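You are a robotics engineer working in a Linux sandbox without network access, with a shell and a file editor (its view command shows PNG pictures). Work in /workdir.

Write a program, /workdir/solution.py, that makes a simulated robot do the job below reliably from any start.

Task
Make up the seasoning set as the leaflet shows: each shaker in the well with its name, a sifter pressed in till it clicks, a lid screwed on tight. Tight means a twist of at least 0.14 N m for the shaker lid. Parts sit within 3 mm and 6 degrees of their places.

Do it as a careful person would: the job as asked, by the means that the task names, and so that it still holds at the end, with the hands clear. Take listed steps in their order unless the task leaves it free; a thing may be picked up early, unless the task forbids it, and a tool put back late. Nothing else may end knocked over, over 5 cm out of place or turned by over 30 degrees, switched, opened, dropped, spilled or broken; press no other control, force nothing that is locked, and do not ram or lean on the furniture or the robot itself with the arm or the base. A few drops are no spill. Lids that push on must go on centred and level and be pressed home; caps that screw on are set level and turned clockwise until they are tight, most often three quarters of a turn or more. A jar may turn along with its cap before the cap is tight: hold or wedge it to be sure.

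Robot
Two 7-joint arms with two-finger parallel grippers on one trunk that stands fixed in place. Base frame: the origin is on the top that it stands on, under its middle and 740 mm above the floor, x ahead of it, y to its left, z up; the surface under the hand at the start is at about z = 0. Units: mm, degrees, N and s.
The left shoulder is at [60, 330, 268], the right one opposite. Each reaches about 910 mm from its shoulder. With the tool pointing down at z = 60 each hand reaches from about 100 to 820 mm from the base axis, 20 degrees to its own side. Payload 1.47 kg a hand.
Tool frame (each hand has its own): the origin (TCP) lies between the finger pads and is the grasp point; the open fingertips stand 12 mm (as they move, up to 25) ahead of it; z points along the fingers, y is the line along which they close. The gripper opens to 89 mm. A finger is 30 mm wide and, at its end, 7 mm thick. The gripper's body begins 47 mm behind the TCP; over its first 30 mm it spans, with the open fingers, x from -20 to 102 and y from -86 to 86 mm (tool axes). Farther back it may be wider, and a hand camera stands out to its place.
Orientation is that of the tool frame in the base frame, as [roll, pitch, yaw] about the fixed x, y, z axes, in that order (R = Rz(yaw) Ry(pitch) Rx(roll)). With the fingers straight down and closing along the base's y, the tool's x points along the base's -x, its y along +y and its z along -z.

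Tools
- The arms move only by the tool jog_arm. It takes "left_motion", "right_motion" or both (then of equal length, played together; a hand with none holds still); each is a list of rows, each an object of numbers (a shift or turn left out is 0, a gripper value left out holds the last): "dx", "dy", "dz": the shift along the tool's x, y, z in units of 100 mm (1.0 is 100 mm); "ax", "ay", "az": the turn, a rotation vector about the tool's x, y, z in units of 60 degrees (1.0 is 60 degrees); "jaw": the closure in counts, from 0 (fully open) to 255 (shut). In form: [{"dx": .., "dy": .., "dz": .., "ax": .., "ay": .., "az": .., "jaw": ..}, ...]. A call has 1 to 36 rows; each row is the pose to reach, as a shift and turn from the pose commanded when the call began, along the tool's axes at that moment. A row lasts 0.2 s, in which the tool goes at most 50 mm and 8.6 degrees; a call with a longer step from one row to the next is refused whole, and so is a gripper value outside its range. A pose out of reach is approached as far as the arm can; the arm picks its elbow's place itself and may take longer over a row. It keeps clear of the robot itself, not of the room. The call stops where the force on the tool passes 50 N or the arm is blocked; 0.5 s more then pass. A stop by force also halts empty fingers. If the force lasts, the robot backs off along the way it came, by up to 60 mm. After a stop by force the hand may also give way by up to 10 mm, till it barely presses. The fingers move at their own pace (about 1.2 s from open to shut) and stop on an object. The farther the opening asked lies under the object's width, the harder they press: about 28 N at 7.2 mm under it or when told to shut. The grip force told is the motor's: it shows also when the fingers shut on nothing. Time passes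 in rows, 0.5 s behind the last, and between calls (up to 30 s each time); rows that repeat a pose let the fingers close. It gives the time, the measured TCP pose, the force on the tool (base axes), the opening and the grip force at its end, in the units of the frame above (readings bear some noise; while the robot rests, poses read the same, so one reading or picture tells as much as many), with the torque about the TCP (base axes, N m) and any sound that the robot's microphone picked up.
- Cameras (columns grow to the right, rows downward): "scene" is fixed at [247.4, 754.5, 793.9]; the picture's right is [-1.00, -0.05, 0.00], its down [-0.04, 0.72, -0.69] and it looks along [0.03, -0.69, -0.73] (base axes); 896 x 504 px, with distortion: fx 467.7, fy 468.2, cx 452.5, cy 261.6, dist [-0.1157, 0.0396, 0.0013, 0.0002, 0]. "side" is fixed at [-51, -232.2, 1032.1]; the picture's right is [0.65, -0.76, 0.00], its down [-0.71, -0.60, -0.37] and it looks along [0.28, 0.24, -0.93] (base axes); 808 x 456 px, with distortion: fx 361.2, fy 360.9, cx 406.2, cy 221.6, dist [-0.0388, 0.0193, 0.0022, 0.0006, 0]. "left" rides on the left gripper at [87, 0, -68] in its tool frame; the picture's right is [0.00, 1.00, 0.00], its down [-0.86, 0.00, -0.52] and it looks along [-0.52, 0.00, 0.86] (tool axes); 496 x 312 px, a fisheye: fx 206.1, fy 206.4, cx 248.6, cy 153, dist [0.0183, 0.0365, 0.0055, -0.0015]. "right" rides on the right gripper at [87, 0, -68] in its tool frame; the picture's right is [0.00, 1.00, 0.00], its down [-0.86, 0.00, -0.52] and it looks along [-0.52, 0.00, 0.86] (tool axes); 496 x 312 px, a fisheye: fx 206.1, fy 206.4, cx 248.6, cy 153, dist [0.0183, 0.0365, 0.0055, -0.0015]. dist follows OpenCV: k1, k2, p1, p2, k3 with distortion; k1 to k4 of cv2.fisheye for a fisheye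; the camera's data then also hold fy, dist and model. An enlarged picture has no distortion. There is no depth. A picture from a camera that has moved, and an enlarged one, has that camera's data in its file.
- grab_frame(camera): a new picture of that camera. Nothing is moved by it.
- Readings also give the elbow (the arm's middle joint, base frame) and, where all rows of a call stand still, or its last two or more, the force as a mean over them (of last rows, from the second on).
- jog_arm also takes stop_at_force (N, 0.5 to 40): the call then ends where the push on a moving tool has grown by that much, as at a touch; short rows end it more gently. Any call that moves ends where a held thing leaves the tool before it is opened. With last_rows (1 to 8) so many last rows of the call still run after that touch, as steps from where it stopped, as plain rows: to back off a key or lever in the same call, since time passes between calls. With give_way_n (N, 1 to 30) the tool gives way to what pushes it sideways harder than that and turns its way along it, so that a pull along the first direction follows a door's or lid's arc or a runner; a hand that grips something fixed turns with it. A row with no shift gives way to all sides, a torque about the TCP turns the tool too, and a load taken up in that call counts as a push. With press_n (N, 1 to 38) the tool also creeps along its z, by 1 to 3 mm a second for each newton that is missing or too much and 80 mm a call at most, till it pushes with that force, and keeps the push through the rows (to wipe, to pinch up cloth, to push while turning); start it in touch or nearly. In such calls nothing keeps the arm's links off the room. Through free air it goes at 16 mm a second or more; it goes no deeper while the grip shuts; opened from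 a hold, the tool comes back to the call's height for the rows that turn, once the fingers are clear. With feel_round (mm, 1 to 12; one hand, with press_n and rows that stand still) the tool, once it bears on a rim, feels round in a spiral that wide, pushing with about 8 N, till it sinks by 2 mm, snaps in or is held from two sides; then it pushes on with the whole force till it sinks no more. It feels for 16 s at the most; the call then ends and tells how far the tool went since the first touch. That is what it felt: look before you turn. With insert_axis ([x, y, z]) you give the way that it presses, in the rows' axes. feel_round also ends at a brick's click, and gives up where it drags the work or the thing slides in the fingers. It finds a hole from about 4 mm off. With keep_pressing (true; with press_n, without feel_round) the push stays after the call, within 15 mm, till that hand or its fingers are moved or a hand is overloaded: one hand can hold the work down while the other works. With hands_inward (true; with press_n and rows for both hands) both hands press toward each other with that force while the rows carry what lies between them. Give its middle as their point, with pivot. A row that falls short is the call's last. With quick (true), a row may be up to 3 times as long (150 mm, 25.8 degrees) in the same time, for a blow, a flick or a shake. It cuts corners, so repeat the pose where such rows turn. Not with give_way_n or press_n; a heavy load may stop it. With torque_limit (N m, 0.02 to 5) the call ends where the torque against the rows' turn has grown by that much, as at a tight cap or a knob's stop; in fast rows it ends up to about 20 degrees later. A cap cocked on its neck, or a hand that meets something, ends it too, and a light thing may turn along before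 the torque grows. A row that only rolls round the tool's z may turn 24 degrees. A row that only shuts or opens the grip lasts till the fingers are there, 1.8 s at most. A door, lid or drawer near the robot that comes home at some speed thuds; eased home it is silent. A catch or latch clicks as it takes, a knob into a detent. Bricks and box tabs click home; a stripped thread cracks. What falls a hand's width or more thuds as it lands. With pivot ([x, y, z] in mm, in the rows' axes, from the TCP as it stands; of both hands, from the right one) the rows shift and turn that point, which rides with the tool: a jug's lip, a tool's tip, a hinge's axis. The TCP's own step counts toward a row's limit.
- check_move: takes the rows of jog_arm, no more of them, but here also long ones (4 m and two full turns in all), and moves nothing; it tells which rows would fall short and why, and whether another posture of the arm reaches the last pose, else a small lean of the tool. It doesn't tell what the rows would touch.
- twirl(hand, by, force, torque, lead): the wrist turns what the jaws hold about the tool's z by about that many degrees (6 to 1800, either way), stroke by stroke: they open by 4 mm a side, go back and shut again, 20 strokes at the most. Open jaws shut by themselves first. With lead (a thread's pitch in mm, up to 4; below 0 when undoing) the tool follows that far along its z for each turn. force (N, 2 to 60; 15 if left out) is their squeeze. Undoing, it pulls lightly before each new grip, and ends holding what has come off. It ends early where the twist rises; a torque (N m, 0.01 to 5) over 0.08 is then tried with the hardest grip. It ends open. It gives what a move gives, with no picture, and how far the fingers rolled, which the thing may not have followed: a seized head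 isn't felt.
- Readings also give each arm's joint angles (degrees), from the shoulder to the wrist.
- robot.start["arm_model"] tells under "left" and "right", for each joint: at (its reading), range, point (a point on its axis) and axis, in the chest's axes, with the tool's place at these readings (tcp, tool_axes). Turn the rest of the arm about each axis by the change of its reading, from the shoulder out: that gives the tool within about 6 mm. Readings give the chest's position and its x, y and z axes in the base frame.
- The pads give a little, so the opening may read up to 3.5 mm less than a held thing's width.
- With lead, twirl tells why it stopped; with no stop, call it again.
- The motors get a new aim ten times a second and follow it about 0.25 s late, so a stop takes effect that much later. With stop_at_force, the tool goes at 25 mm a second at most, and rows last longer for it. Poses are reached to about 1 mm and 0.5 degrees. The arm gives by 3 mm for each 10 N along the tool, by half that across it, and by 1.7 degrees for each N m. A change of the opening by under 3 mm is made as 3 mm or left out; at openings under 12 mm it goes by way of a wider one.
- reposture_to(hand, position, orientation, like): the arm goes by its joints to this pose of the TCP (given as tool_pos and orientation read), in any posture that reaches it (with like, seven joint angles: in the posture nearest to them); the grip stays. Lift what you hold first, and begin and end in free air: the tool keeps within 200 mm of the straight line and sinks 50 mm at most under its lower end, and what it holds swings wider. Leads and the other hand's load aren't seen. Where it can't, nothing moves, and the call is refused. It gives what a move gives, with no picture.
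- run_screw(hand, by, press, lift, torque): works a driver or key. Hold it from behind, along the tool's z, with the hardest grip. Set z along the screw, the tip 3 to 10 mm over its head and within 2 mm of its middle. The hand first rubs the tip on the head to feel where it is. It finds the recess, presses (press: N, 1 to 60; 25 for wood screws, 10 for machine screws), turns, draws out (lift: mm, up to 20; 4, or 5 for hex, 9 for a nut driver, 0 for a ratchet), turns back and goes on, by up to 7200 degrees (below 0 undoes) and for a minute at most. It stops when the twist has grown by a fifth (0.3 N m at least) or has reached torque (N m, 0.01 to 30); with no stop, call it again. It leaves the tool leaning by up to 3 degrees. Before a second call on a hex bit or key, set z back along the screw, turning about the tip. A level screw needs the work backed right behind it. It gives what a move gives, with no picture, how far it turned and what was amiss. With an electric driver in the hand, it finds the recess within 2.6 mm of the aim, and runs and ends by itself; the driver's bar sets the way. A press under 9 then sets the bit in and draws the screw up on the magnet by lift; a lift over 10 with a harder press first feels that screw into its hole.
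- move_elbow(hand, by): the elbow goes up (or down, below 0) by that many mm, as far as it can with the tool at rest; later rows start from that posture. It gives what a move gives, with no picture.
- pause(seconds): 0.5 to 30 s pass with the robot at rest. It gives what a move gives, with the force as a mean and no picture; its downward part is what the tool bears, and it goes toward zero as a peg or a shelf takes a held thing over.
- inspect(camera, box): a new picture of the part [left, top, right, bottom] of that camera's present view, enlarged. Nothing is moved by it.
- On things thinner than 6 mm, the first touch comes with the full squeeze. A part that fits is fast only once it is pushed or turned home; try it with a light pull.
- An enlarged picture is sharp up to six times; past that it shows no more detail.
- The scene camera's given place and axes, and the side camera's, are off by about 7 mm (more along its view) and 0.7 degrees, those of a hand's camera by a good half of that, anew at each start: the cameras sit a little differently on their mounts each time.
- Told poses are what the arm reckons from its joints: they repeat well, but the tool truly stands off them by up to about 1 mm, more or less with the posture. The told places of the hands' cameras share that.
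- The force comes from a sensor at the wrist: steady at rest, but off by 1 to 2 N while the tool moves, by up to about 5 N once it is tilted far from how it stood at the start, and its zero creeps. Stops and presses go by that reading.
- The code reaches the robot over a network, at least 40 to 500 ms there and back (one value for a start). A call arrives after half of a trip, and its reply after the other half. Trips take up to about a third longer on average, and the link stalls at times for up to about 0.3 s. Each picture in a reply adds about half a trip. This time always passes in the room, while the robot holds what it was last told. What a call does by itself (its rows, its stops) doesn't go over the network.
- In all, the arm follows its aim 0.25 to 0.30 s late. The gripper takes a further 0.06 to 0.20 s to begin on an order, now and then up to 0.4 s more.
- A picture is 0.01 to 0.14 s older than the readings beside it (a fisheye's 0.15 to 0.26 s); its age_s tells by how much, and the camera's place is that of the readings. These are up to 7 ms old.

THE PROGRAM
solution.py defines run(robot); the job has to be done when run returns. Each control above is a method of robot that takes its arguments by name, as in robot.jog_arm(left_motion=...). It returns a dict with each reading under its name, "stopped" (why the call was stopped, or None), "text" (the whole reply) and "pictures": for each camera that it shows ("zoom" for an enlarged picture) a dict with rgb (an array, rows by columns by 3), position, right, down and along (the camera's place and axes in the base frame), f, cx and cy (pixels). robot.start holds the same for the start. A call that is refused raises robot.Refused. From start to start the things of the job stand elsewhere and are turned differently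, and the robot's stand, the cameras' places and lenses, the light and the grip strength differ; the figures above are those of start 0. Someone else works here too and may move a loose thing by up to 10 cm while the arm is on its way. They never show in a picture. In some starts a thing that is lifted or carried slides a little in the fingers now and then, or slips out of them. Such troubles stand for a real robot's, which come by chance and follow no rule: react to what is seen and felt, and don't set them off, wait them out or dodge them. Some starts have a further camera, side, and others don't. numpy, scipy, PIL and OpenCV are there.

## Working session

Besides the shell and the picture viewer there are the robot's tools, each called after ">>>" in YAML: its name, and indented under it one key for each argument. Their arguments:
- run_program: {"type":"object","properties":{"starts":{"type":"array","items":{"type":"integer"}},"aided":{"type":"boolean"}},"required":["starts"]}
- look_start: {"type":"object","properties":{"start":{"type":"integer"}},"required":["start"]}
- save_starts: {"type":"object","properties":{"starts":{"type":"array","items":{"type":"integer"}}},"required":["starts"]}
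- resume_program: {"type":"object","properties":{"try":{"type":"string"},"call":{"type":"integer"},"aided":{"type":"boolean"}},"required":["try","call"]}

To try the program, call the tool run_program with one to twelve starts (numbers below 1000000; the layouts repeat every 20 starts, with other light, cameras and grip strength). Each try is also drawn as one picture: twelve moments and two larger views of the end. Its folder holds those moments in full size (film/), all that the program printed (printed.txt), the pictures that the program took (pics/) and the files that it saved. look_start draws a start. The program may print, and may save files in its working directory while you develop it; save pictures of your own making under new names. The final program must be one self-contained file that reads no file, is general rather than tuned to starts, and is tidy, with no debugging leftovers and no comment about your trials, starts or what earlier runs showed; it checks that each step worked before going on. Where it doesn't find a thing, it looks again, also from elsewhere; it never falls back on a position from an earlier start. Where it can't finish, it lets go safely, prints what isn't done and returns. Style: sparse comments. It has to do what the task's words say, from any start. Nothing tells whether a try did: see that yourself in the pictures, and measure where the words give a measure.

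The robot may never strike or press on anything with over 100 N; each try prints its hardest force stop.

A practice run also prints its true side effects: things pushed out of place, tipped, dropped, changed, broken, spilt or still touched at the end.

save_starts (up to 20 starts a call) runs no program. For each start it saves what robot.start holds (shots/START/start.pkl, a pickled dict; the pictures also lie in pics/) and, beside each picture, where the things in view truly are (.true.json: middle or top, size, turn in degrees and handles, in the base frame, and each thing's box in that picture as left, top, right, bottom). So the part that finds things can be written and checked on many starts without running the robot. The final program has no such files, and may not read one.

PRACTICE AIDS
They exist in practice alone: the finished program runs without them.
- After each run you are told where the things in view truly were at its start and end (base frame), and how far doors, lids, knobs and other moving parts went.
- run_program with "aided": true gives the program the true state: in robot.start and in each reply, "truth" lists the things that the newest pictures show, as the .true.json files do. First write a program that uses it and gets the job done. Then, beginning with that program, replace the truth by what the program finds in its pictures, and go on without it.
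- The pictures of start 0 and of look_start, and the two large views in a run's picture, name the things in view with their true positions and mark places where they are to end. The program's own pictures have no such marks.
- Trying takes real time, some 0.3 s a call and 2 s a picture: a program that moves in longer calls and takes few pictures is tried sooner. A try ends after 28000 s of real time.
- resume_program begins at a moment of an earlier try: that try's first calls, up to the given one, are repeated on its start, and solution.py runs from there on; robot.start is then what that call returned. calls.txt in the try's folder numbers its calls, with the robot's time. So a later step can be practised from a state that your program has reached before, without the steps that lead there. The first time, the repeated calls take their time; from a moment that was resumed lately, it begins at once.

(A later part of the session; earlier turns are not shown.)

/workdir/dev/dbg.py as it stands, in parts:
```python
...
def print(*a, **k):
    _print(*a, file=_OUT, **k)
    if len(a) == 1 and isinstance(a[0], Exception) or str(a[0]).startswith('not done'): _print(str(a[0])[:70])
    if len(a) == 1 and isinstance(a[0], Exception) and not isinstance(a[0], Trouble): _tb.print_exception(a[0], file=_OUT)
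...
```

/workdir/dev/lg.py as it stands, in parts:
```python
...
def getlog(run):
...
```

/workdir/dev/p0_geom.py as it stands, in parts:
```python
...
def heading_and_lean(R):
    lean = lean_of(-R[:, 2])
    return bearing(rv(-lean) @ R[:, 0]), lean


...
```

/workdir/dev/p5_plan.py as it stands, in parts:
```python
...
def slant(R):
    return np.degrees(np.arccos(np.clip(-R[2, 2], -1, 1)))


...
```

```bash
cd /workdir/dev; sed -n 300,580p p6_job.py
```

```text
            arm.heard = ''
            return self.press_sifter(arm, spice, self.seat(spice, kind).moved(at_height(seen.p, SEAT[kind])), True)
        self.take(seen, grasp)
        if kind == 'lid' and slant(grasp.load.R) < 1 and (spice := self.seat_under(seen, 4)) and seen.p[2] < SEAT[kind] + PROUD[kind]:
            arm.release()
            return self.screw_lid(arm, spice)
        self.lose(None)
        arm.glide(arm.p + LIFT * UP)

    def fish(self, cap):
        """Closes the fingers across a gap between two shakers, on a cap that is or may be in it."""
        def reach(arm, load, *_):
            p, R = holding(cap, load)
            self.go(arm, p - APPROACH * R[:, 2], R, [(p, R)])
            arm.grip(OPEN)

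        self.doubts = [t for t in self.doubts if t is not cap]
        along = self.block.R[:, 0]
        cap = cap.moved(cap.p, self.block.R @ ry(np.arctan2(cap.R[:, 2] @ along, cap.R[2, 2])))
        width = PLUG_WIDTH if cap.kind == 'sifter' and cap.tilt > 168 else SIZE[cap.kind][0]
        depth = np.clip(cap.p[2] - SIZE['block'][2] - 6, 0, 12)
        ways = [Thing(cap.kind, (0, 0, tip_reach(width) - depth), facing(self.block.yaw + turn).T @ cap.R) for turn in (0, 180)]
        options = [(arm is not self.active, Grasp(arm, load, width, OPEN, False)) for arm in self.arms for load in ways]
        options = cheapest(options, lambda arm, load, *_: arm.chain.strain(holding(cap, load)) + self.disfavour(*holding(cap, load)))
        grasp = self.first_reached(options, reach)
        one, other = [see_level(top, grasp.arm.picture(top.outline(12)), 8) for top in self.tops_beside(cap)]
        if min(one.match, other.match) < 0.3:
            self.failures.append(holding(cap, grasp.load))
            raise Trouble('the shakers beside a gap are not seen clearly')
        cap.p += along * (((one.p + other.p) / 2 - cap.p) @ along)
        self.take(cap, grasp)
        self.lose(None)
        grasp.arm.glide(grasp.arm.p + APPROACH * UP)

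    def take(self, part, grasp):
        arm, (p, R) = grasp.arm, holding(part, grasp.load)
        touched = arm.feel(p - 6 * R[:, 2], 6, 5) or arm.settle(p - 5 * R[:, 2], R, 0.8) or arm.feel(p, 4)
        if np.linalg.norm(arm.p - p) < 4.5:
            if touched:
                arm.glide(arm.p - 2.5 * R[:, 2])
            arm.grip(grasp.width - 10)
            if -4 < arm.width - grasp.width < (2.5 if grasp.final else 9):
                arm.grip(0)
                arm.load = part.moved((part.p - arm.p) @ arm.R * (1, 0, 1), grasp.load.R)
                arm.gripped, arm.faults = arm.width, 0 if grasp.final else TRIES
                return
            arm.grip(grasp.opening)
        self.failures.append((p, R))
        arm.glide(p - APPROACH * R[:, 2])
        raise Trouble(f'the fingers did not get round the {part.name}')

    def put_down(self, arm):
        """Sets the held part on a free place, from where it can be taken in a better way."""
        def promising(rest):
            return next(self.grasps(toppled(rest), onward, REGRASP[rest.tilt]), (np.inf,))[0] < REGRASP[rest.tilt]

        def reach(thing, *_):
            p, R = holding(thing, arm.load)
            self.go(arm, p + LIFT * UP, R, [(p, R), (p - APPROACH * R[:, 2], R)])

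        arm.faults += 1
        onward = self.onward(arm.load)
        taker = arm if onward[arm] < REGRASP[0] / 2 else self.other(arm)
        choice, anywhere = itertools.tee(resting_places(arm, taker, self.boards, self.obstacles(arm)))
        choice = (place for place in itertools.islice(choice, 80) if promising(place[1]))
        rest = self.first_reached(itertools.chain(choice, anywhere), reach)
        p, R = holding(rest.released, arm.load)
        if not arm.feel(p + 8 * UP, 4, 5):
            arm.feel(p - 12 * UP * (rest.fall == 0), 2.5, 1.5)
        rest.released.p[:2] = arm.held.p[:2]
        arm.release()
        self.loose.append(toppled(rest))
        arm.glide(arm.p - APPROACH * R[:, 2])

    def let_go(self, arm):
        """Lowers the held part till it touches something, and leaves it there."""
        arm.feel(at_height(arm.p, 20), 3, 5)
        self.loose.append(arm.held)
        self.failures.append((arm.p, arm.R))
        arm.release()
        arm.glide(arm.p - APPROACH * arm.R[:, 2])

    # ---- fitting the parts

    def gauge_load(self, arm):
        """Sees how the held part sits in the fingers."""
        held = see_held(arm.held, arm.picture(arm.held.outline(8)), arm.R)
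        if held.match > 0.4:
            arm.load = held.moved((held.p - arm.p) @ arm.R, arm.R.T @ held.R)
        if held.match < 0.4 or slant(arm.load.R) > (12 if held.kind == 'shaker' else 7):
            arm.faults = TRIES
            raise Trouble(f'the {held.name} does not sit well in the fingers')

    def gauge_seat(self, arm, spice, kind):
        """Sees where a part has to go."""
        seat = self.seat(spice, kind)
        if kind == 'shaker':
            view = arm.picture(seat.place(lattice((-100, -62, -16), (100, 38, -16), 50)))
            seen = search(self.block, [view], (2, 2, 0, 0, 0, 1), (5, 4, 3, 2), count=100)
            seen = fit(seen, [view], (3, 3, 1.5, 0.3, 0.3, 2), (2, 1.2, 0.8), [arm.held] + self.placed())
            seat = Thing(kind, seen.place([WELL_X[self.wells[spice]], WELL_Y, 15]) + UP * (SEAT[kind] - 30), yawed(seen.yaw))
        else:
            mark = self.top_of(spice)
            seen = see_level(mark, arm.picture(mark.outline(12)), 8)
            seat.p += seen.p - mark.p
        if seen.match < 0.4:
            self.find_block(arm)
            raise Trouble(f'the place for the {spice} {kind} was not where it had been')
        seat.p[2] = SEAT[kind]
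        if kind == 'shaker':
            self.block = self.block.moved(at_height(seen.p, self.block.p[2]), yawed(seen.yaw))
        return seat

    def find_block(self, arm):
        area = Thing('area', self.block.p + 90 * UP, self.block.R, (400, 250, 2))
        views = self.look_round(arm, area, 330, 0)
        block = find_large('block', views, self.block.p[:2] - 120, self.block.p[:2] + 120)
        if block.match > 0.3:
            self.block = block

    def insert(self, arm):
        """Lowers the held part into its well, or into or over its shaker's neck, and lets go of it."""
        kind, spice = arm.load.kind, self.destination(arm.load)
        arm.faults += 1
        self.snags[spice].append(arm)
        options = approaches(arm, arm.load, arm.width, self.seat(spice, kind), self.obstacles(arm), self.disfavour)
        self.first_reached(options, lambda beside, *onward: self.go(arm, *beside, onward))
        self.gauge_load(arm)
        seat, held = self.gauge_seat(arm, spice, kind), arm.held
        level = rv(-lean_of(held.R[:, 2])) @ held.R
        seat.R = level if kind in ROUND else yawed(held.yaw + wrap(seat.yaw - held.yaw, 90))
        p, R = holding(seat, arm.load)
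        p += 1.2 * yawed(137 * self.setbacks)[:, 0] * (arm.faults > 2)
        entry = p + ENTRY[kind] * UP
        arm.glide(at_height(entry, arm.p[2]), R)
        arm.feel(entry + 3 * UP, 4, 4)
        arm.settle(entry + 3 * UP, R)
        arm.heard = ''
        arm.feel(p - 3 * UP, 3.5, 1.5)
        if arm.p[2] - p[2] > (2.5 if kind == 'sifter' else PROUD[kind]):
            arm.jog([{}] * 6, press_n=6)
            if kind == 'shaker' and PROUD[kind] < arm.p[2] - p[2] < ENTRY[kind] - 5:
                arm.feel(at_height(arm.p, p[2] - 3), 3.5, 1.5)
        if arm.p[2] - p[2] > PROUD[kind]:
            self.failures.append((p, R))
            arm.glide(entry + 20 * UP)
            raise Trouble(f'the {held.name} did not go in')
        self.lose(seat.p, self.on_seat(spice, kind))
        arm.release()
        if kind == 'shaker':
            self.done(spice, kind)
            arm.glide(arm.p + APPROACH * UP)
        elif kind == 'sifter':
            self.press_sifter(arm, spice, seat, False)
        else:
            self.screw_lid(arm, spice)

    def on_seat(self, spice, kind):
        """A part as it would lie loosely in its place."""
        seat = self.seat(spice, kind)
        return Thing(kind, seat.p + UP * PROUD[kind] / 2, seat.R, name='seat')

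    def in_gaps(self, kind):
        """Caps as they would stand on edge between two shakers."""
        height, R = self.block.half[2] + SIZE[kind][0] / 2, self.block.R @ rv([0, 90, 0])
        return [Thing(kind, self.block.place([x, WELL_Y, height]), R, name='gap') for x in np.convolve(WELL_X, (0.5, 0.5), 'valid')]

    def done(self, spice, kind):
        self.stacks[spice].append(kind)
        self.snags[spice].clear()
        self.lose(None)

    def press_sifter(self, arm, spice, seat, seen):
        """Presses till the click. One that is seen in its neck and takes the hardest push in silence was home before."""
        top = seat.p + UP * (seat.half[2] + tip_reach(0))
        R = facing(heading_and_lean(arm.R)[0])
        arm.glide(top + 14 * UP, R)
        arm.grip(0)
        arm.settle(top + 8 * UP, R)
        arm.feel(top - 2 * UP, 4, 1.5)
        for force in (18, 26, 34):
            if not re.search('snap|click', arm.heard):
                arm.jog([{}] * 5, press_n=force)
        home = seen or re.search('snap|click', arm.heard)
        if home:
            self.done(spice, 'sifter')
        arm.glide(top + 30 * UP, R)
        arm.grip(AJAR)
        if not home:
            raise Trouble(f'the {spice} sifter did not click')

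    def screw_lid(self, arm, spice):
        """Turns the lid tight. One that binds early or never does is taken off again."""
        rolled = 0.0
        for _ in range(2):
            text = arm.call('twirl', hand=arm.side, by=720, force=20, torque=LID_TORQUE, lead=THREAD_PITCH)['text']
            rolled += sum(map(float, re.findall(r'fingers rolled: (-?[\d.]+)', text)))
            tight = 'rose to the torque' in text
            if tight:
                break
        if tight and rolled > 270:
            self.done(spice, 'lid')
        else:
            self.unscrew(arm)
        arm.glide(arm.p + LIFT * UP)
        if spice in self.waiting('lid'):
            raise Trouble(f'the {spice} lid did not come tight')

    def unscrew(self, arm):
        """Turns a lid off its thread and keeps it in the fingers."""
        text = arm.call('twirl', hand=arm.side, by=-900, force=30, torque=3 * LID_TORQUE, lead=-THREAD_PITCH)['text']
        if 'still held' not in text:
            arm.grip(AJAR)
            arm.glide(arm.p + LIFT * UP)
            raise Trouble('a lid did not come off')
        _, load, _ = loads('lid')[0]
        arm.load, arm.gripped = load.moved(load.p), arm.width
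        self.lose(None)

    # ---- the whole

    def advance(self, kind):
        """Does the next piece of work on the parts of one kind."""
        arm = next((arm for arm in self.arms if arm.load is not None), None)
        parts = [t for t in self.loose if t.kind == kind]
        missing = len(parts) < len(self.waiting(kind))
        doubts = [t for t in self.doubts if (t.kind in ROUND) == (kind in ROUND)]
        if arm:
            (self.insert if arm.faults < TRIES else self.put_down if arm.faults < 2 * TRIES else self.let_go)(arm)
        elif missing and doubts:
            part = max(doubts, key=lambda t: t.score + 0.3 * (t.kind == kind))
            self.fish(part) if part.name == 'gap' else self.fetch(kind, part)
        elif missing and (self.lost is not None or not self.swept or not parts):
            self.seek(kind)
        else:
            plans = [(*next(self.grasps(t, self.onward(t)), (np.inf, None)), t) for t in parts]
            _, grasp, part = min(plans, key=lambda plan: plan[0])
            self.fetch(kind, part, grasp.arm if grasp and grasp.final else None)

    def attempt(self, step, *arguments):
        """Runs a step, takes note of what went wrong in it, and tells whether it worked."""
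        try:
            step(*arguments)
            return True
        except FAULTS as trouble:
            print(trouble)
            self.setbacks += 1
            if isinstance(trouble, Slipped):
                part = trouble.part
                spice = self.seat_under(part, 20)
                self.lose(part.p, *[self.on_seat(spice, part.kind)] if spice else ())
            return False

    def make_up(self):
        if not any(self.attempt(self.survey) for _ in range(3)):
            return
        for kind in KINDS:
            tries = 0
            while self.waiting(kind) and tries < 40:
                before = len(self.waiting(kind))
                self.attempt(self.advance, kind)
                tries = tries + 1 if len(self.waiting(kind)) == before else 0

    def finish(self):
        for arm in self.arms:
            for step in (self.put_down, self.let_go):
                if arm.load is not None:
                    self.attempt(step, arm)
            self.attempt(self.park, arm)
        for spice, stack in self.stacks.items():
            for kind in KINDS[len(stack):]:
                print(f'not done: the {spice} {kind}')


def run(robot):
    job = Job(robot)
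    job.make_up()
    job.finish()
```

```bash
cd /workdir; sed -n 60,94p runs/043_start461/dbg.txt | cut -c1-260; echo ...; sed -n 130,260p runs/043_start461/dbg.txt | grep -v "no way there" | cut -c1-220 | head -70; ls runs/043_start461 runs/043_start461/film; cat dev/x_row.py
```

```text
#416 t585 cpu2.1 examine: left basil [409.5 466.   21.4] tilt 90.3 yaw -147.0 s0.96 m0.76 | truth basil shaker d=[-1.5  1.   0.4] tilt 90 yaw -90.0
#425 t598 cpu0.0 take: left p [414.2 465.3  33. ] head 0 slant 20 w 42.0 seen m0.68 load [-0. -0. 12.] lean [ 0. 70.]
#435 t614 cpu0.9 put_down: basil [424.9 465.2  36. ] tilt 0.0 yaw -90.0 s0.00 m0.00 slant 68
#445 t625 cpu1.4 examine: left basil [424.8 465.   36.2] tilt 0.0 yaw -0.4 s0.00 m0.91 | truth basil shaker d=[-0.2  1.   0.2] tilt 0 yaw 180.0
#453 t636 cpu0.0 take: left p [424.6 464.8  58.2] head -0 slant 0 w 42.0 seen m0.91 load [ 0.2 -0.  22. ] lean [0. 0.]
DROP #462 shaker [-138.8   31.5  112.9] -> (array([-194.1,   88.5,   26. ]), 104)
the basil has slipped out of the fingers
#474 t660 cpu5.8 seek: shaker swept False
  shaker [372.8 336.6  26.1] tilt 104.9 yaw 128.0 s1.09 m0.77 | truth basil shaker d=[-0.2  1.6  0.1] tilt 104 yaw -52.0
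#482 t674 cpu1.3 examine: left basil [373.4 336.   26. ] tilt 104.4 yaw 127.9 s1.14 m0.97 | truth basil shaker d=[ 0.4  1.  -0. ] tilt 104 yaw -52.0
#492 t690 cpu0.0 take: left p [373.6 336.2  38.1] head -55 slant 4 w 42.0 seen m0.87 load [ 0.  0. 12.] lean [ -0. 100.]
#500 t703 cpu0.4 put_down: basil [410.2 464.9  21. ] tilt 90.0 yaw 90.0 s0.00 m0.00 slant 10
#507 t714 cpu1.5 examine: left basil [410.3 464.8  21.4] tilt 89.9 yaw -35.5 s1.22 m0.97 | truth basil shaker d=[-0.7  0.8  0.4] tilt 90 yaw -90.0
#518 t730 cpu0.0 take: left p [410.  460.6  33.2] head -90 slant 20 w 42.0 seen m0.68 load [-0.2  0.  12.3] lean [ 0. 70.]
#529 t747 cpu1.0 put_down: basil [409.9 464.5  36. ] tilt 0.0 yaw -90.0 s0.00 m0.00 slant 67
#538 t760 cpu0.9 examine: left basil [409.8 465.2  36. ] tilt 0.0 yaw 0.1 s0.00 m0.91 | truth basil shaker d=[-0.2  1.2 -0. ] tilt 0 yaw 90.0
#547 t772 cpu0.0 take: left p [409.  465.5  57.7] head 0 slant 0 w 42.0 seen m0.91 load [ 0.7  0.  21.6] lean [0. 0.]
#556 t784 cpu0.2 gauge_load: load [ 0.1  1.  21.2] lean [-0.2 -0.2] | truth basil shaker d=[0.7 1.8 0.5] tilt 0 yaw -97.0
#557 t784 cpu0.0 gauge_seat: basil [268.3 117.3  46. ] head 173
   felt down to [268.7 117.3  46.5] short of goal [ 0.5 -0.1  3.5] F [-0.1, -0.4, 0.1]  | truth basil shaker d=[0.7 1.3 0.5] tilt 0 yaw -97.0
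#561 t793 cpu0.0 done: basil shaker
#570 t811 cpu2.2 examine: left sifter [ 299.7 -102.4   15.7] tilt 0.0 yaw -94.8 s0.00 m0.91 | truth sifter d=[ 0.7  1.6 -0.3] tilt 0 yaw 85.0
#579 t826 cpu0.0 take: left p [ 299.8 -102.7   39.9] head 55 slant 0 w 33.6 seen m0.88 load [-0.   0.  23.9] lean [0. 0.]
DROP #588 sifter [-58.9  15.6 100.8] -> (array([-66.9,  44.3,  36. ]), 0)
the sifter has slipped out of the fingers
#602 t857 cpu14.9 seek: sifter swept False
  sifter [313.  217.5  35. ] tilt 6.3 yaw -60.7 s1.22 m0.00 | truth sifter d=[-0.   0.5 -1. ] tilt 0 yaw 2.0
  sifter [221.  -69.2  34.8] tilt 179.6 yaw 93.4 s1.06 m0.00 | truth sifter d=[18.  23.8 18.8] tilt 0 yaw 90.0
  lid [223.9 131.5  49.7] tilt 127.8 yaw -158.6 s0.56 m0.39 | truth shaker lid d=[-153.1  186.5   33.7] tilt 20 yaw 34.0
#608 t878 cpu2.0 examine: left sifter [313.  217.9  36.2] tilt 0.0 yaw -58.2 s0.00 m0.91 | truth sifter d=[-0.   0.9  0.2] tilt 0 yaw 2.0
#618 t900 cpu0.0 take: left p [329.8 214.1  54.2] head 167 slant 30 w 32.4 seen m0.95 load [ 5.5  0.  23.8] lean [ 0. 30.]
   #620 put_down/go/travel/swing reposture_to [324.2 224.   85.8] w 32.4 stopped (left hand): the force on the tool passed its limit at 58 N (the readings are from after the stop); the commanded pose is now the measured one []
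   !! put_down/go/travel/swing reposture_to reposture_to was refused: it found no way there; nothing moved
   !! put_down/go/travel/swing reposture_to reposture_to was refused: it found no way there; nothing moved
   !! put_down/go/travel/swing reposture_to reposture_to was refused: it found no way there; nothing moved
...
#675 t990 cpu1.8 examine: left sifter [203.6 -91.4  15.9] tilt 0.0 yaw 30.1 s0.00 m0.89 | truth sifter d=[ 0.6  1.6 -0.1] tilt 0 yaw 90.0
#683 t1005 cpu0.0 take: left p [203.7 -91.2  40. ] head 15 slant 0 w 32.4 seen m0.90 load [ 0.2  0.  23.9] lean [0. 0.]
#691 t1017 cpu0.4 gauge_load: load [-0.7  0.8 24. ] lean [-0.1 -0.1] | truth sifter d=[-0.1  1.9  0.8] tilt 0 yaw -97.0
#692 t1017 cpu0.1 gauge_seat: garlic [285.7 266.6  80.5] head -172
   felt down to [286.2 266.6  82.7] short of goal [0.4 0.  5.2] F [-0.4, 0.1, -0.3]  | truth sifter d=[0.2 1.6 0.7] tilt 0 yaw -97.0
   #709 insert/press_sifter jog_arm [286.6 266.3 110.1] w 0.0  ['heard: snap']
#709 t1038 cpu0.0 done: garlic sifter
#723 t1066 cpu1.5 examine: left sifter [ 276.  -163.1   15.9] tilt 0.0 yaw 30.1 s0.00 m0.88 | truth sifter d=[ 1.   1.9 -0.1] tilt 0 yaw 90.0
#733 t1084 cpu0.0 take: left p [ 276.  -163.7   40.2] head 30 slant 0 w 33.6 seen m0.90 load [ 0.3 -0.  24. ] lean [0. 0.]
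#739 t1094 cpu0.3 gauge_load: load [-0.8  0.9 23.5] lean [0.4 0.1] | truth sifter d=[0.1 1.2 1. ] tilt 1 yaw -127.0
#740 t1094 cpu0.1 gauge_seat: paprika [277.1 192.4  80.5] head 173
   felt down to [276.8 191.9  82.8] short of goal [-0.3 -0.7  5.3] F [0.1, 0.3, -0.3]  | truth sifter d=[-0.2  1.9  0.8] tilt 0 yaw -127.0
   #756 insert/press_sifter jog_arm [277.8 192.  109.9] w 0.0  ['heard: snap']
#756 t1113 cpu0.0 done: paprika sifter
#767 t1136 cpu2.1 examine: left sifter [307.  224.2  35.9] tilt 0.0 yaw 22.6 s0.00 m0.91 | truth sifter d=[ 0.   1.2 -0.1] tilt 0 yaw 23.0
#777 t1151 cpu0.0 take: left p [307.3 224.7  59.8] head 83 slant 0 w 33.6 seen m0.00 load [ 0.2 -0.  23.9] lean [0. 0.]
#778 t1153 cpu0.2 fish: FISHED w 33.6 | truth sifter d=[-0.4  2.1  0.7] tilt 0 yaw 23.0
#787 t1169 cpu0.9 put_down: sifter [394.9 450.    5.5] tilt 0.0 yaw 90.0 s0.00 m0.00 slant 0
#794 t1182 cpu1.6 examine: left sifter [395.  452.1   5.9] tilt 0.0 yaw 149.8 s0.00 m0.84 | truth sifter d=[-1.   1.1 -0.1] tilt 0 yaw -150.0
#803 t1196 cpu0.0 take: left p [394.6 451.9  30.3] head -90 slant 0 w 33.6 seen m0.89 load [-0.3 -0.  24.1] lean [0. 0.]
DROP #813 sifter [-7.2 26.6 94.4] -> (array([ 1.8, 18.4, 36. ]), 180)
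the sifter has slipped out of the fingers
#828 t1229 cpu10.9 seek: sifter swept False
  sifter [279.6 153.8  35.1] tilt 171.6 yaw -56.7 s1.17 m0.00 | truth sifter d=[ 0.6  1.8 -0.9] tilt 180 yaw -117.0
  lid [216.7  -0.2  20.5] tilt 85.8 yaw 54.7 s0.84 m0.72 | truth shaker lid d=[-160.3   54.8    4.5] tilt 20 yaw 34.0
  lid [230.8 123.7  54.4] tilt 89.6 yaw -106.1 s0.52 m0.34 | truth shaker lid d=[-146.2  178.7   38.4] tilt 20 yaw 34.0
#835 t1250 cpu2.3 examine: left sifter [279.  153.6  35.9] tilt 180.0 yaw -176.9 s0.00 m0.80 | truth sifter d=[-0.   1.6 -0.1] tilt 180 yaw -117.0
#844 t1263 cpu0.0 take: left p [278.9 153.7  60.5] head -97 slant 0 w 25.5 seen m0.00 load [-0.2 -0.  24.6] lean [0. 0.]
#845 t1264 cpu0.2 fish: FISHED w 25.5 | truth sifter d=[-0.2  1.7  0.7] tilt 180 yaw -117.0
#854 t1279 cpu0.8 put_down: sifter [260.5 -89.8  15.5] tilt 0.0 yaw -0.0 s0.00 m0.00 slant 0
#862 t1292 cpu1.5 examine: left sifter [261.7 -88.7  15.9] tilt 180.0 yaw -75.9 s0.00 m0.89 | truth sifter d=[ 0.7  1.3 -0.1] tilt 180 yaw -16.0
#872 t1310 cpu0.0 take: left p [265.2 -85.6  43.9] head 44 slant 40 w 26.1 seen m0.88 load [14.7  0.  24.3] lean [ -0. 140.]
   !! put_down/go/travel/swing/call/rest pause the sifter has slipped out of the fingers
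   !! put_down/go/travel/swing reposture_to the sifter has slipped out of the fingers
the sifter has slipped out of the fingers
#897 t1344 cpu7.5 seek: sifter swept False
  sifter [ 247.  -131.5   16.1] tilt 177.4 yaw 58.5 s1.27 m0.00 | truth sifter d=[ 1.  -1.5  0.1] tilt 180 yaw -63.0
  lid [431.6  38.4  21.7] tilt 125.8 yaw -24.5 s0.98 m0.85 | truth shaker lid d=[54.6 93.4  5.7] tilt 20 yaw 34.0
  lid [ 436.8 -238.7   25.8] tilt 84.9 yaw -153.8 s0.50 m0.49 | truth shaker lid d=[ 64.8 -46.7   5.8] tilt 0 yaw 44.0
#903 t1359 cpu2.0 examine: right sifter [ 246.9 -131.2   15.9] tilt 180.0 yaw -2.7 s0.00 m0.89 | truth sifter d=[ 0.9 -1.2 -0.1] tilt 180 yaw -63.0
#915 t1377 cpu0.0 take: right p [ 245.2 -127.2   44.1] head 117 slant 40 w 26.1 seen m0.88 load [14.8 -0.  24.5] lean [ -0. 140.]
#924 t1394 cpu1.7 put_down: sifter [ 304.7 -120.6   15.8] tilt 0.0 yaw -60.0 s0.00 m0.00 slant 60
#935 t1411 cpu1.6 examine: right sifter [ 287.4 -116.    16.1] tilt 0.0 yaw 127.0 s0.00 m0.89 | truth sifter d=[ 0.4 -1.   0.1] tilt 0 yaw -53.0
#943 t1423 cpu0.0 take: right p [ 287.5 -115.9   40.8] head -23 slant 0 w 33.6 seen m0.91 load [ 0.1  0.  24.5] lean [0. 0.]
#950 t1430 cpu0.3 gauge_load: load [-0.7  1.  24.5] lean [-0.   0.2] | truth sifter d=[ 0.3 -1.   0.4] tilt 0 yaw -37.0
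#951 t1430 cpu0.1 gauge_seat: basil [268.7 114.6  80.5] head -7
   felt down to [268.7 114.6  82.5] short of goal [-0.2  0.   5. ] F [0.2, 0.2, 0.5]  | truth sifter d=[-0.3 -1.4  0.5] tilt 1 yaw -37.0
   #965 insert/press_sifter jog_arm [268.6 117.1 110.9] w 0.0  ['heard: snap']
#965 t1448 cpu0.0 done: basil sifter
#978 t1470 cpu6.6 examine: right sifter [  42.9 -218.     5.9] tilt 0.0 yaw -22.5 s0.00 m0.90 | truth sifter d=[ 0.9 -1.  -0.1] tilt 0 yaw -22.0
#988 t1490 cpu0.0 take: right p [  45.1 -214.6   31.7] head 68 slant 30 w 33.6 seen m0.90 load [ 9.7 -0.  24. ] lean [  0. -30.]
#997 t1504 cpu0.7 put_down: sifter [ 275.7 -120.1   15.5] tilt 0.0 yaw -90.0 s0.00 m0.00 slant 30
#1004 t1514 cpu1.3 examine: right sifter [ 276.5 -121.3   15.9] tilt 0.0 yaw -90.1 s0.00 m0.90 | truth sifter d=[ 0.5 -1.3 -0.1] tilt 0 yaw -90.0
#1013 t1528 cpu0.0 take: right p [ 277.2 -120.7   40.1] head -105 slant 0 w 32.4 seen m0.93 load [ 0.4  0.  24. ] lean [0. 0.]
   !! go/travel/swing/call/rest pause the sifter has slipped out of the fingers
   !! go/travel/swing reposture_to the sifter has slipped out of the fingers
the sifter has slipped out of the fingers
#1033 t1557 cpu9.5 seek: sifter swept False
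  sifter [348.1  60.5   5. ] tilt 177.1 yaw -167.2 s1.26 m0.00 | truth sifter d=[ 1.1 -0.5 -1. ] tilt 180 yaw 76.0
  lid [238.8 186.5  47.2] tilt 69.0 yaw 3.1 s0.82 m0.80 | truth shaker lid d=[-138.2  241.5   31.2] tilt 20 yaw 34.0
  lid [225.9 124.   46.1] tilt 152.1 yaw 25.0 s0.49 m0.33 | truth shaker lid d=[-151.1  179.    30.1] tilt 20 yaw 34.0
#1040 t1575 cpu2.0 examine: right sifter [347.9  60.2   6.4] tilt 180.0 yaw -164.1 s0.00 m0.89 | truth sifter d=[ 0.9 -0.8  0.4] tilt 180 yaw 76.0
#1056 t1602 cpu0.0 take: left p [351.4  76.   31.8] head -104 slant 60 w 25.5 seen m0.88 load [-15.5   0.   24. ] lean [  -0. -120.]
#1069 t1623 cpu1.5 put_down: sifter [ 289.8 -119.7   15.8] tilt 0.0 yaw 60.0 s0.00 m0.00 slant 40
#1082 t1641 cpu5.6 examine: left sifter [ 266.8 -119.9   15.6] tilt 0.0 yaw 2.9 s0.00 m0.86 | truth sifter d=[ 0.8  2.1 -0.4] tilt 0 yaw -177.0
#1092 t1660 cpu0.0 take: left p [ 267.1 -118.8   39.3] head 153 slant 0 w 33.6 seen m0.90 load [-0.4 -0.  23.5] lean [0. 0.]
#1098 t1669 cpu0.4 gauge_load: load [-0.5 -0.7 22.6] lean [ 0.3 -0.2] | truth sifter d=[0.4 1.2 0.8] tilt 1 yaw 23.0
#1099 t1669 cpu0.1 gauge_seat: pepper [259.7  42.2  80.5] head -7
   felt down to [259.6  42.2  83.8] short of goal [-0.1  0.   6.3] F [-0.2, -0.8, -0.6]  | truth sifter d=[0.6 1.2 0.8] tilt 0 yaw 23.0
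   #1116 insert/press_sifter jog_arm [260.4  40.6 109.8] w 0.0  ['heard: snap']
runs/043_start461:
calls.txt
dbg.txt
film
film.png
log.pkl
pics
printed.txt
solution.py

runs/043_start461/film:
00_0s.png
01_46s.png
02_92s.png
03_171s.png
04_267s.png
05_409s.png
06_563s.png
07_742s.png
08_920s.png
09_1132s.png
10_1392s.png
11_1695s.png
# ======== drops caps over the row of shakers
_LIMIT = 2000
_N = {}
_adv0 = Job.advance
def _adv1(job, kind):
    if kind == 'lid': raise SystemError('test over')
    arm = next((a for a in job.arms if a.load is not None), None)
    key = kind, len(job.waiting(kind))
    if not arm or arm.faults or key in _N or key not in _WHEN: return _adv0(job, kind)
    _N[key] = 1
    rng = np.random.default_rng(len(_LOG))
    for _ in range(80):
        p = at_height(job.block.place([rng.choice([-75, 0, 75]) + rng.normal(0, 9), rng.normal(12, 6), 0]), rng.uniform(108, 118) + 5 * (kind == 'lid'))
        if kind == 'shaker': p = at_height(job.block.place([rng.uniform(-190, 130), rng.normal(5, 35), 0]), rng.uniform(85, 135))
        R = facing(rng.uniform(0, 360)); tcp = p - R @ arm.load.p
        if gap(arm.shape() @ R.T + tcp, job.obstacles(arm) + [TABLE]) < 7 or arm.chain.strain((tcp, R)) > 6: continue
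        try: job.go(arm, tcp, R); break
        except Slipped: raise
        except Trouble as t: print(t)
    else: return _adv0(job, kind)
    lost = arm.held; arm.release(); arm.glide(arm.p + 45 * UP); arm.zoom((100, 10, 400, 310))
    th = [t for t in arm.readings.get('truth') or [] if t['name'].endswith(_NAMES.get(kind, kind)) and all(np.linalg.norm(q.p - t['centre']) > 5 for q in job.placed())]
    t = min(th, key=lambda t: np.linalg.norm(t['centre'] - lost.p), default=None)
    print('DROP #%d' % len(_LOG), kind, (lost.p - job.block.p) @ job.block.R, '->', t and ((t['centre'] - job.block.p) @ job.block.R + 15 * UP, t['tilt']))
    raise Slipped(lost)
_WHEN = [('shaker', 3), ('shaker', 1), ('sifter', 4), ('sifter', 2), ('sifter', 1)]
Job.advance = _adv1
_wrap('fish', lambda j, r, cap: 'FISHED w %.1f' % j.active.width + _truth(j, j.active.held))
_seen = {}
_print0 = _print
def _print(*a, **k):
    if 'file' in k: return _print0(*a, **k)
    key = str(a[0])[:24]; _seen[key] = _seen.get(key, 0) + 1
    if _seen[key] < 2: _print0(*a, **k)

_main0 = _main
def _main(robot):
    try: _main0(robot)
    except SystemError as e: _print(str(e))
```

```bash
cd /workdir; sed -n '612,680p' runs/043_start461/calls.txt | cut -c1-330; cat dev/lg.py; cat runs/043_start461/printed.txt | tail -30
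```

```text
612 891.7 s pause
613 893.0 s jog_arm
614 893.1 s inspect
615 896.2 s jog_arm
616 897.6 s jog_arm
617 899.5 s jog_arm
618 900.4 s jog_arm
619 901.8 s jog_arm
620 904.2 s reposture_to
621 905.2 s pause
622 968.2 s jog_arm
623 969.4 s jog_arm
624 971.0 s jog_arm
625 980.2 s reposture_to
626 982.6 s reposture_to
627 985.2 s reposture_to
628 986.3 s pause
629 986.4 s inspect
630 989.0 s reposture_to
631 990.1 s pause
632 990.2 s inspect
633 994.8 s reposture_to
634 995.9 s pause
635 997.1 s jog_arm
636 997.2 s inspect
637 1000.3 s jog_arm
638 1001.7 s jog_arm
639 1003.8 s jog_arm
640 1004.6 s jog_arm
641 1006.0 s jog_arm
642 1007.5 s reposture_to
643 1010.1 s reposture_to
644 1012.4 s reposture_to
645 1014.7 s reposture_to
646 1015.5 s reposture_to
647 1016.6 s pause
648 1016.7 s inspect
649 1017.3 s inspect
650 1018.8 s jog_arm
651 1020.6 s jog_arm
652 1021.4 s jog_arm
653 1022.2 s jog_arm
654 1024.4 s jog_arm
655 1025.6 s jog_arm
656 1026.6 s jog_arm
657 1028.2 s jog_arm
658 1029.0 s jog_arm
659 1029.9 s jog_arm
660 1030.7 s jog_arm
661 1031.5 s jog_arm
662 1032.3 s jog_arm
663 1033.1 s jog_arm
664 1034.0 s jog_arm
665 1036.1 s jog_arm
666 1037.7 s jog_arm
667 1038.9 s jog_arm
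668 1039.7 s jog_arm
669 1041.5 s jog_arm
670 1050.1 s reposture_to
671 1052.0 s reposture_to
672 1054.2 s reposture_to
673 1056.2 s reposture_to
674 1057.3 s pause
675 1057.4 s inspect
676 1060.0 s reposture_to
677 1062.4 s reposture_to
678 1064.7 s reposture_to
679 1065.8 s pause
680 1065.9 s inspect
from lib import *
def getlog(run):
    r=glob.glob('/workdir/runs/%s*'%run)[0]
    d=pickle.load(open(r+'/log.pkl','rb'))
    for k,e in enumerate(d['log']): e['k']=k+1
    final={s:[e['mount'] for e in d['log'] if e['side']==s][-1] for s in ('left','right')}
    for e in d['log']:
        if e['picture'] is not None:
            a=FakeArm(e['side']); a.mount=final[e['side']]; e['view']=lambda e=e,a=a: View(e['picture'],a,e['width'])
    return d['log']
def held_of(e):
    k,p,R=e['load']; return Thing(k,e['p']+e['R']@p,e['R']@R)
def true_near(e,kind,p):
    c=[t for t in (e['truth'] or []) if t['name'].endswith({'lid':'shaker lid'}.get(kind,kind))]
    return min(c,key=lambda t:np.linalg.norm(t['centre']-p)) if c else None
def label(img,s):
    cv2.putText(img,s,(5,22),0,0.7,(255,255,0),2); return img
the paprika has slipped out of the fingers
the paprika has been moved
the shaker is not where it was thought to be
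the basil has slipped out of the fingers
the sifter has slipped out of the fingers
reposture_to was refused: it found no way there; nothing moved
test over
```

```bash
cd /workdir/dev; cat > /tmp/a.py <<'E'
from lg import *
L=getlog('043_start461')
print(L[0].keys())
for e in L[612:628]:
    print(e['k'],e['side'],e.get('control') or e.get('name'),e['p'].round(1),np.round(heading_and_lean(e['R'])[0]),slant(e['R']).round(),e['width'], {k:(np.round(v,1).tolist() if k in('position','orientation','like') else '') for k,v in (e.get('args') or {}).items()})
E
PYTHONPATH=. python3 /tmp/a.py; cat dbg.py | head -80
```

```text
# ======== debugging (not part of the program)
import pickle as _pickle, time as _time, traceback as _tb, sys as _sys
np.set_printoptions(precision=1, suppress=True, linewidth=200)
_LOG = []; _T0 = _time.time(); _J = []
_NAMES = {'lid': 'shaker lid'}
def _truth(job, thing):
    th = next((e['truth'] for e in _LOG[::-1] if e['truth']), [])
    c = [t for t in th if t['name'].endswith(_NAMES.get(thing.kind, thing.kind))]
    if not c: return ''
    t = min(c, key=lambda t: np.linalg.norm(t['centre'] - thing.p))
    return ' | truth %s d=%s tilt %s yaw %s' % (t['name'], thing.p - t['centre'], t['tilt'], t['yaw'])
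def _say(t): return '%s %s tilt %.1f yaw %.1f s%.2f m%.2f' % (t.name, t.p, t.tilt, t.yaw, t.score, t.match)
_call = Arm.call
def _logged(self, control, **a):
    where = [f.name for f in _tb.extract_stack()[:-1]]
    where = '/'.join(w for w in where[where.index('_main') + 2:] if w not in ('make_up', 'advance', 'first_reached', '<lambda>', 'reach', 'jog', 'line', 'wrapped', '_adv', '_adv1', '_call2', '_fl', 'attempt', '<genexpr>', '_logged', '<listcomp>'))
    load = None if self.load is None else (self.load.kind, self.load.p.copy(), self.load.R.copy())
    try:
        r = _call(self, control, **a)
    except Trouble as e:
        print('   !!', where, control, str(e.args[0])[:300]); raise
    finally:
        _LOG.append(dict(where=where, control=control, side=self.side, p=self.p, R=self.R, width=self.width, q=self.joints, load=load, mount=self.mount.copy(),
                         t=self.readings['time'], force=self.readings[self.side + '_wrist_force'], stopped=self.readings['stopped'], truth=self.readings.get('truth'), text=self.readings['text'],
                         args=a, picture=self.readings['pictures'].get('zoom') if control == 'inspect' else None))
    extra = [l for l in r['text'].split('\n') if re.match('heard|fingers rolled|strokes|.*leant|.*hardest', l) and 'so far' not in l]
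    if (r['stopped'] and 'as much as was asked' not in r['stopped']) or extra: print('   #%d' % len(_LOG), where, control, self.p, 'w', self.width, (r['stopped'] or '')[:150], extra)
    return r
Arm.call = _logged
def _wrap(name, after):
    f = getattr(Job, name)
    def wrapped(self, *a, **k):
        t = _time.process_time(); r = f(self, *a, **k)
        print('#%d t%.0f cpu%.1f %s:' % (len(_LOG), self.left.readings['time'], _time.process_time() - t, name), after(self, r, *a)); return r
    setattr(Job, name, wrapped)
def _loadsay(arm): return 'load %s lean %s' % (arm.load.p, lean_of(FLIP @ arm.load.R[:, 2])[:2])
_wrap('survey', lambda j, r: '%s %s %s\n  ' % (j.wells, j.left.mount, j.right.mount) + '\n  '.join(_say(t) for t in [j.block] + j.unseen[:1] + j.boards + j.loose) + '\n  doubts ' + '; '.join(_say(t) for t in j.doubts))
_wrap('examine', lambda j, r, arm, part: j.active.side + ' ' + _say(r) + _truth(j, r))
_wrap('take', lambda j, r, part, g: '%s p %s head %.0f slant %.0f w %.1f seen m%.2f %s' % (g.arm.side, g.arm.p, heading_and_lean(g.arm.R)[0], slant(g.arm.R), g.arm.width, part.match, _loadsay(g.arm)))
_wrap('put_down', lambda j, r, arm: _say(j.loose[-1]) + ' slant %.0f' % slant(arm.R))
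_wrap('seek', lambda j, r, kind: '%s swept %s\n  ' % (kind, j.swept) + '\n  '.join(_say(t) + _truth(j, t) for t in j.doubts))
_wrap('done', lambda j, r, spice, kind: '%s %s' % (spice, kind))
_wrap('gauge_load', lambda j, r, arm: _loadsay(arm) + _truth(j, arm.held))
_wrap('gauge_seat', lambda j, r, arm, spice, kind: '%s %s head %.0f' % (spice, r.p, heading_and_lean(arm.R)[0]))
_feel = Arm.feel
def _fl(self, p, force, step=2.0):
    r = _feel(self, p, force, step)
    if force == 3.5: print('   felt down to', self.held.p, 'short of goal', self.p - p, 'F', self.readings[self.side + '_wrist_force'], _truth(_J[0], self.held))
    return r
Arm.feel = _fl
_init = Job.__init__
def _ini(self, robot): _J.append(self); _init(self, robot)
Job.__init__ = _ini
_STATES = []
def _plain(t): return None if t is None else (t.kind, t.p.copy(), t.R.copy(), 2 * t.half, t.name)
_advance = Job.advance
def _adv(self, kind):
    _STATES.append(dict(k=len(_LOG), kind=kind, block=_plain(self.block), wells=self.wells, stacks={s: list(v) for s, v in self.stacks.items()}, failures=list(self.failures),
                        setbacks=self.setbacks, **{n: [_plain(t) for t in getattr(self, n)] for n in ('loose', 'boards', 'unseen')},
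                        readings={k: v for k, v in self.left.readings.items() if k.startswith(('left', 'right'))}, loads=[_plain(a.load) for a in self.arms], mounts=[a.mount.copy() for a in self.arms]))
    if _time.time() - _T0 > _LIMIT: raise SystemError('real time limit')
    return _advance(self, kind)
_LIMIT = 2600
_print = print
_OUT = open('dbg.txt', 'w', buffering=1)
def print(*a, **k):
    _print(*a, file=_OUT, **k)
    if len(a) == 1 and isinstance(a[0], Exception) or str(a[0]).startswith('not done'): _print(str(a[0])[:70])
    if len(a) == 1 and isinstance(a[0], Exception) and not isinstance(a[0], Trouble): _tb.print_exception(a[0], file=_OUT)
Job.advance = _adv
_release = Arm.release
def _rel(self):
    print('   release at', self.held.p, 'F', self.readings[self.side + '_wrist_force']); _release(self)
_main = run
_main.__code__ = _main.__code__.replace(co_name='_main')
def run(robot):
    try: _main(robot)
    except Exception: _tb.print_exc(file=_sys.stdout)Traceback (most recent call last):
  File "/tmp/a.py", line 1, in <module>
    from lg import *
  File "/workdir/dev/lg.py", line 1, in <module>
    from lib import *
  File "/workdir/dev/lib.py", line 2, in <module>
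    from show import *
  File "/workdir/dev/show.py", line 3, in <module>
    import cv2
ModuleNotFoundError: No module named 'cv2'
```

```bash
cd /workdir/dev; which -a python3 python; head -3 build.sh; cat build.sh; python3 -c "import sys; print(sys.path)"; echo $PYTHONPATH; env | grep -i python
```

```text
/bin/python3
/bin/python
#!/bin/bash
# build.sh [debug files...]
cd /workdir/dev
#!/bin/bash
# build.sh [debug files...]
cd /workdir/dev
python3 - "$@" <<'P'
import sys, glob
parts=[open(f).read().strip('\n') for f in sorted(glob.glob('p[0-9]_*.py'))+sys.argv[1:]]
open('/workdir/solution.py','w').write('\n\n\n'.join(parts)+'\n')
P
python3 -m py_compile /workdir/solution.py && wc -l /workdir/solution.py
PYTHONDONTWRITEBYTECODE=1
```

```bash
cd /workdir/dev; cat > /tmp/a.py <<'E'
from lg import *
L=getlog('043_start461')
for e in L[612:628]:
    print(e['k'],e['side'],e['where'],e['control'],e['p'].round(1),np.round(heading_and_lean(e['R'])[0]),slant(e['R']).round(),e['width'], e['force'], {k:np.round(v,1).tolist() for k,v in e['args'].items() if k in('position','orientation')})
print(L[619]['text'][:900])
for t in L[613]['truth']: print(t['name'],t['centre'])
E
PYTHONPATH=.:$PYTHONPATH python3 /tmp/a.py
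```

```text
613 left fetch/grip jog_arm [362.1 206.6 110.1] 167.0 30.0 53.7 [-0.2, -1.4, 0.0] {}
614 left fetch/picture/zoom inspect [362.1 206.6 110.1] 167.0 30.0 53.7 [-0.2, -1.4, 0.0] {}
615 left fetch/take/feel jog_arm [333.5 213.   60. ] 167.0 30.0 53.7 [-0.2, -0.9, 0.2] {}
616 left fetch/take/feel jog_arm [329.7 214.   54.1] 167.0 30.0 53.7 [-0.2, -1.0, 0.3] {}
617 left fetch/take/grip jog_arm [329.8 214.1  54.2] 167.0 30.0 32.4 [-0.2, -1.3, 0.5] {}
618 left fetch/take/grip jog_arm [329.8 214.1  54.2] 167.0 30.0 32.4 [-0.2, -1.0, 0.5] {}
619 left fetch/glide jog_arm [330.4 214.2  98.3] 167.0 30.0 32.4 [-0.2, -1.4, -0.3] {}
620 left put_down/go/travel/swing reposture_to [324.2 224.   85.8] -176.0 26.0 32.4 [0.3, -2.2, 2.8] {'position': [364.0, 265.6, 92.2], 'orientation': [176.0, -15.5, -141.1]}
621 left put_down/go/travel/swing/rest pause [324.2 224.   85.8] -176.0 26.0 32.4 [0.2, -2.2, 2.4] {}
622 left put_down/go/travel/swing reposture_to [324.2 224.   85.8] -176.0 26.0 32.4 [0.2, -2.2, 2.4] {'position': [324.2, 224.0, 110.0], 'orientation': [179.0, -26.0, -176.0]}
623 left put_down/go/travel/swing reposture_to [324.2 224.   85.8] -176.0 26.0 32.4 [0.2, -2.2, 2.4] {'position': [324.2, 224.0, 110.0], 'orientation': [179.0, -26.0, -176.0]}
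624 left put_down/go/travel/swing reposture_to [324.2 224.   85.8] -176.0 26.0 32.4 [0.2, -2.2, 2.4] {'position': [324.2, 224.0, 110.0], 'orientation': [179.0, -26.0, -176.0]}
625 left put_down/go/travel/swing reposture_to [324.2 224.   85.8] -176.0 26.0 32.4 [0.2, -2.2, 2.4] {'position': [324.2, 224.0, 110.0], 'orientation': [179.0, -26.0, -176.0]}
626 left put_down/go/travel/swing reposture_to [324.2 224.   85.8] -176.0 26.0 32.4 [0.2, -2.2, 2.4] {'position': [324.2, 224.0, 110.0], 'orientation': [179.0, -26.0, -176.0]}
627 left put_down/go/travel/swing reposture_to [324.2 224.   85.8] -176.0 26.0 32.4 [0.2, -2.2, 2.4] {'position': [324.2, 224.0, 110.0], 'orientation': [179.0, -26.0, -176.0]}
628 left put_down/go/travel/swing reposture_to [324.2 224.   85.8] -176.0 26.0 32.4 [0.2, -2.2, 2.4] {'position': [324.2, 224.0, 110.0], 'orientation': [179.0, -26.0, -176.0]}
time: 904.2
left_tool_pos: [324.2, 224.0, 85.8]
left_orientation: [179.0, -26.1, -176.0]
left_wrist_force: [0.3, -2.2, 2.8]
left_wrist_torque: [0.25, 0.1, -0.09]
left_gripper_width: 32.4
left_gripper_force: 27.6
left_joint angles: [-58.6, -4.5, 74.7, 143.0, 13.0, 64.1, -169.5]
left_elbow: [97.9, 295.9, 561.1]
right_tool_pos: [440.8, -298.1, 300.4]
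right_orientation: [179.9, -0.1, 19.9]
right_wrist_force: [0.1, 0.4, 0.2]
right_wrist_torque: [-0.07, 0.0, 0.0]
right_gripper_width: 53.1
right_gripper_force: 0.0
right_joint angles: [2.9, -18.9, 1.7, 124.1, 0.4, 74.7, -15.5]
right_elbow: [15.1, -331.0, 562.1]
chest position: [0.2, -0.0, 268.0]
chest axes: [[1.0, 0.0, 0.0], [0.0, 1.0, 0.0], [0.0, 0.0, 1.0]]
stops so far: 1, the hardest at 58 N
stopped (left hand): the force on the tool passed its limit at 58 N (the readings are from after the stop); the commanded pose is now the measured one
seasoning block [261.0, 155.0, 15.0]
garlic shaker [287.0, 264.0, 46.0]
paprika shaker [277.0, 190.0, 46.0]
basil shaker [268.0, 116.0, 46.0]
pepper shaker [259.0, 41.0, 46.0]
sifter [203.0, -93.0, 16.0]
sifter [42.0, -217.0, 6.0]
sifter [313.0, 217.0, 36.0]
sifter [275.0, -165.0, 16.0]
shaker lid [207.0, -261.0, 20.0]
shaker lid [304.0, -264.0, 20.0]
shaker lid [377.0, -55.0, 16.0]
shaker lid [372.0, -192.0, 20.0]
seasoning set leaflet [527.0, 160.0, 133.0]
shaker board [256.0, 433.0, 5.0]
basil plant [575.0, -461.0, 125.0]
```

```bash
cd /workdir; grep -H "passed its limit" runs/03[0-9]*/dbg.txt runs/04*/dbg.txt | cut -c1-200; echo; grep -c "no way there" runs/03[0-9]*/dbg.txt runs/04*/dbg.txt | grep -v ":0"; ls runs | cut -c1-3 | uniq -c | tail -16; mkdir -p bak_1200; cp dev/p[0-9]_*.py bak_1200/
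```

```text
runs/043_start461/dbg.txt:   #620 put_down/go/travel/swing reposture_to [324.2 224.   85.8] w 32.4 stopped (left hand): the force on the tool passed its limit at 58 N (the readings are from after the 

runs/034_start403/dbg.txt:1
runs/035_start321/dbg.txt:1
runs/035_start322/dbg.txt:2
runs/036_start338/dbg.txt:2
runs/036_start341/dbg.txt:7
runs/036_start342/dbg.txt:1
runs/038_start421/dbg.txt:8
runs/038_start422/dbg.txt:3
runs/040_start421/dbg.txt:1
runs/040_start422/dbg.txt:2
runs/042_start442/dbg.txt:2
runs/043_start461/dbg.txt:47
     10 028
      4 029
     10 030
      5 031
      1 032
      1 033
      6 034
     12 035
     12 036
      4 037
      6 038
      1 039
      6 040
     12 041
      8 042
     10 043
```

```bash
cd /workdir/dev; cat offjob.py; cat ed.py; cat p2_view.py
```

```text
from lg import *
exec(compile(open('/workdir/dev/p6_job.py').read(),'p6_job.py','exec'))
class FakeRobot:
    class Refused(Exception): pass
    def __init__(s,run): s.start=pickle.load(open(glob.glob('/workdir/runs/%s*'%run)[0]+'/log.pkl','rb'))['start']
def job_of(run,block,leaflet,boards=(),shakers=4):
    j=Job(FakeRobot(run)); j.block=Thing('block',(*block[:2],15),yawed(block[2])); j.wells={s:k for k,s in enumerate(SPICES)}
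    l=Thing('leaflet',(*leaflet[:2],132.3),yawed(leaflet[2])@rv([-27,0,0])); b=yawed(l.yaw)
    j.unseen=[l,Thing('wall', l.p + b @ (0, 200, 0), b, (2000, 200, 2000))]
    j.boards=[Thing(k,(x,y,5),yawed(a)) for k,x,y,a in boards]
    for s in SPICES[:shakers]: j.stacks[s]=['shaker']
    return j
def sub(f,a,b):
    s=open(f).read(); assert s.count(a)==1,(f,a,s.count(a)); open(f,'w').write(s.replace(a,b))
def redef(f,name,text,indent=''):
    """replace a def (up to the next def/class/comment block at the same or lower indent)"""
    import re
    L=open(f).read().split('\n')
    i=[k for k,l in enumerate(L) if l.startswith(indent+'def '+name+'(')]; assert len(i)==1,(name,i)
    i=i[0]; j=i+1
    while j<len(L) and (not L[j].strip() or L[j].startswith(indent+' ')): j+=1
    while not L[j-1].strip(): j-=1
    L[i:j]=text.strip('\n').split('\n') if text else []
    open(f,'w').write('\n'.join(L))
# ---------------------------------------------------------------- pictures

# Pictures are judged by three tints, from log colour: lightness, greyness (against wood) and greenness.
TINTS = np.array([[1 / 3, 1 / 3, 1 / 3], [-1, 0, 1], [-0.5, 1, -0.5]], np.float32)


class View:
    """A hand camera's enlarged picture; its pose follows the arm's present estimate of the camera's mount."""

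    def __init__(self, picture, arm, width):
        self.picture, self.arm = picture, arm
        self.told = np.array([picture['right'], picture['down'], picture['along']], float)
        self.size = np.array(picture['rgb'].shape[1::-1])
        self.colours = [cv2.GaussianBlur(picture['rgb'].astype(np.float32), (0, 0), 0.7) + 4]
        for _ in range(5):
            self.colours.append(cv2.pyrDown(self.colours[-1]))
        self.tinted = [np.log(level) @ TINTS.T for level in self.colours]
        tool = self.told.T @ CAMERA_AXES
        tcp = picture['position'] - tool @ CAMERA_AT
        self.fingers = [Thing('finger', tcp + tool @ np.add(a, b) / 2, tool, np.subtract(b, a) + 3)
                        for a, b in finger_boxes(width)]

    @property
    def position(self):
        return self.picture['position'] + self.arm.mount[:3] @ self.told

    @property
    def matrix(self):
        pic = self.picture
        lens = np.array([[pic['f'], 0, pic['cx']], [0, pic['f'], pic['cy']], [0, 0, 1]])
        return lens @ rv(self.arm.mount[3:]) @ self.told

    def project(self, points):
        return flatten((points - self.position) @ self.matrix.T)

    def scale(self, point):
        """Pixels for each mm at a point."""
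        return self.picture['f'] / max((point - self.position) @ self.told[2], 20)

    def inside(self, pixels, border=2):
        return ((pixels > border) & (pixels < self.size - 1 - border)).all(-1)

    def sees(self, points, blockers=()):
        seen = self.inside(self.project(points))
        for thing in (*self.fingers, *blockers):
            seen &= ~thing.hides(points, self.position)
        return seen


def flatten(rays):
    return rays[..., :2] / np.maximum(rays[..., 2:], 1)


def sample(levels, pixels, sigma):
    """A picture's values at some pixels, smoothed over about sigma pixels; NaN outside it."""
    level = int(np.clip(round(np.log2(sigma / 0.8)), 0, len(levels) - 1))
    where = (pixels.reshape(-1, 2) / 2 ** level).astype(np.float32)
    table = np.concatenate([where, np.zeros((256 - len(where) % 256, 2), np.float32)]).reshape(-1, 256, 2)
    values = cv2.remap(levels[level], table, None, cv2.INTER_LINEAR, borderValue=(np.nan,) * 4)
    return values.reshape(-1, 3)[:len(where)].reshape(pixels.shape[:-1] + (3,))
```

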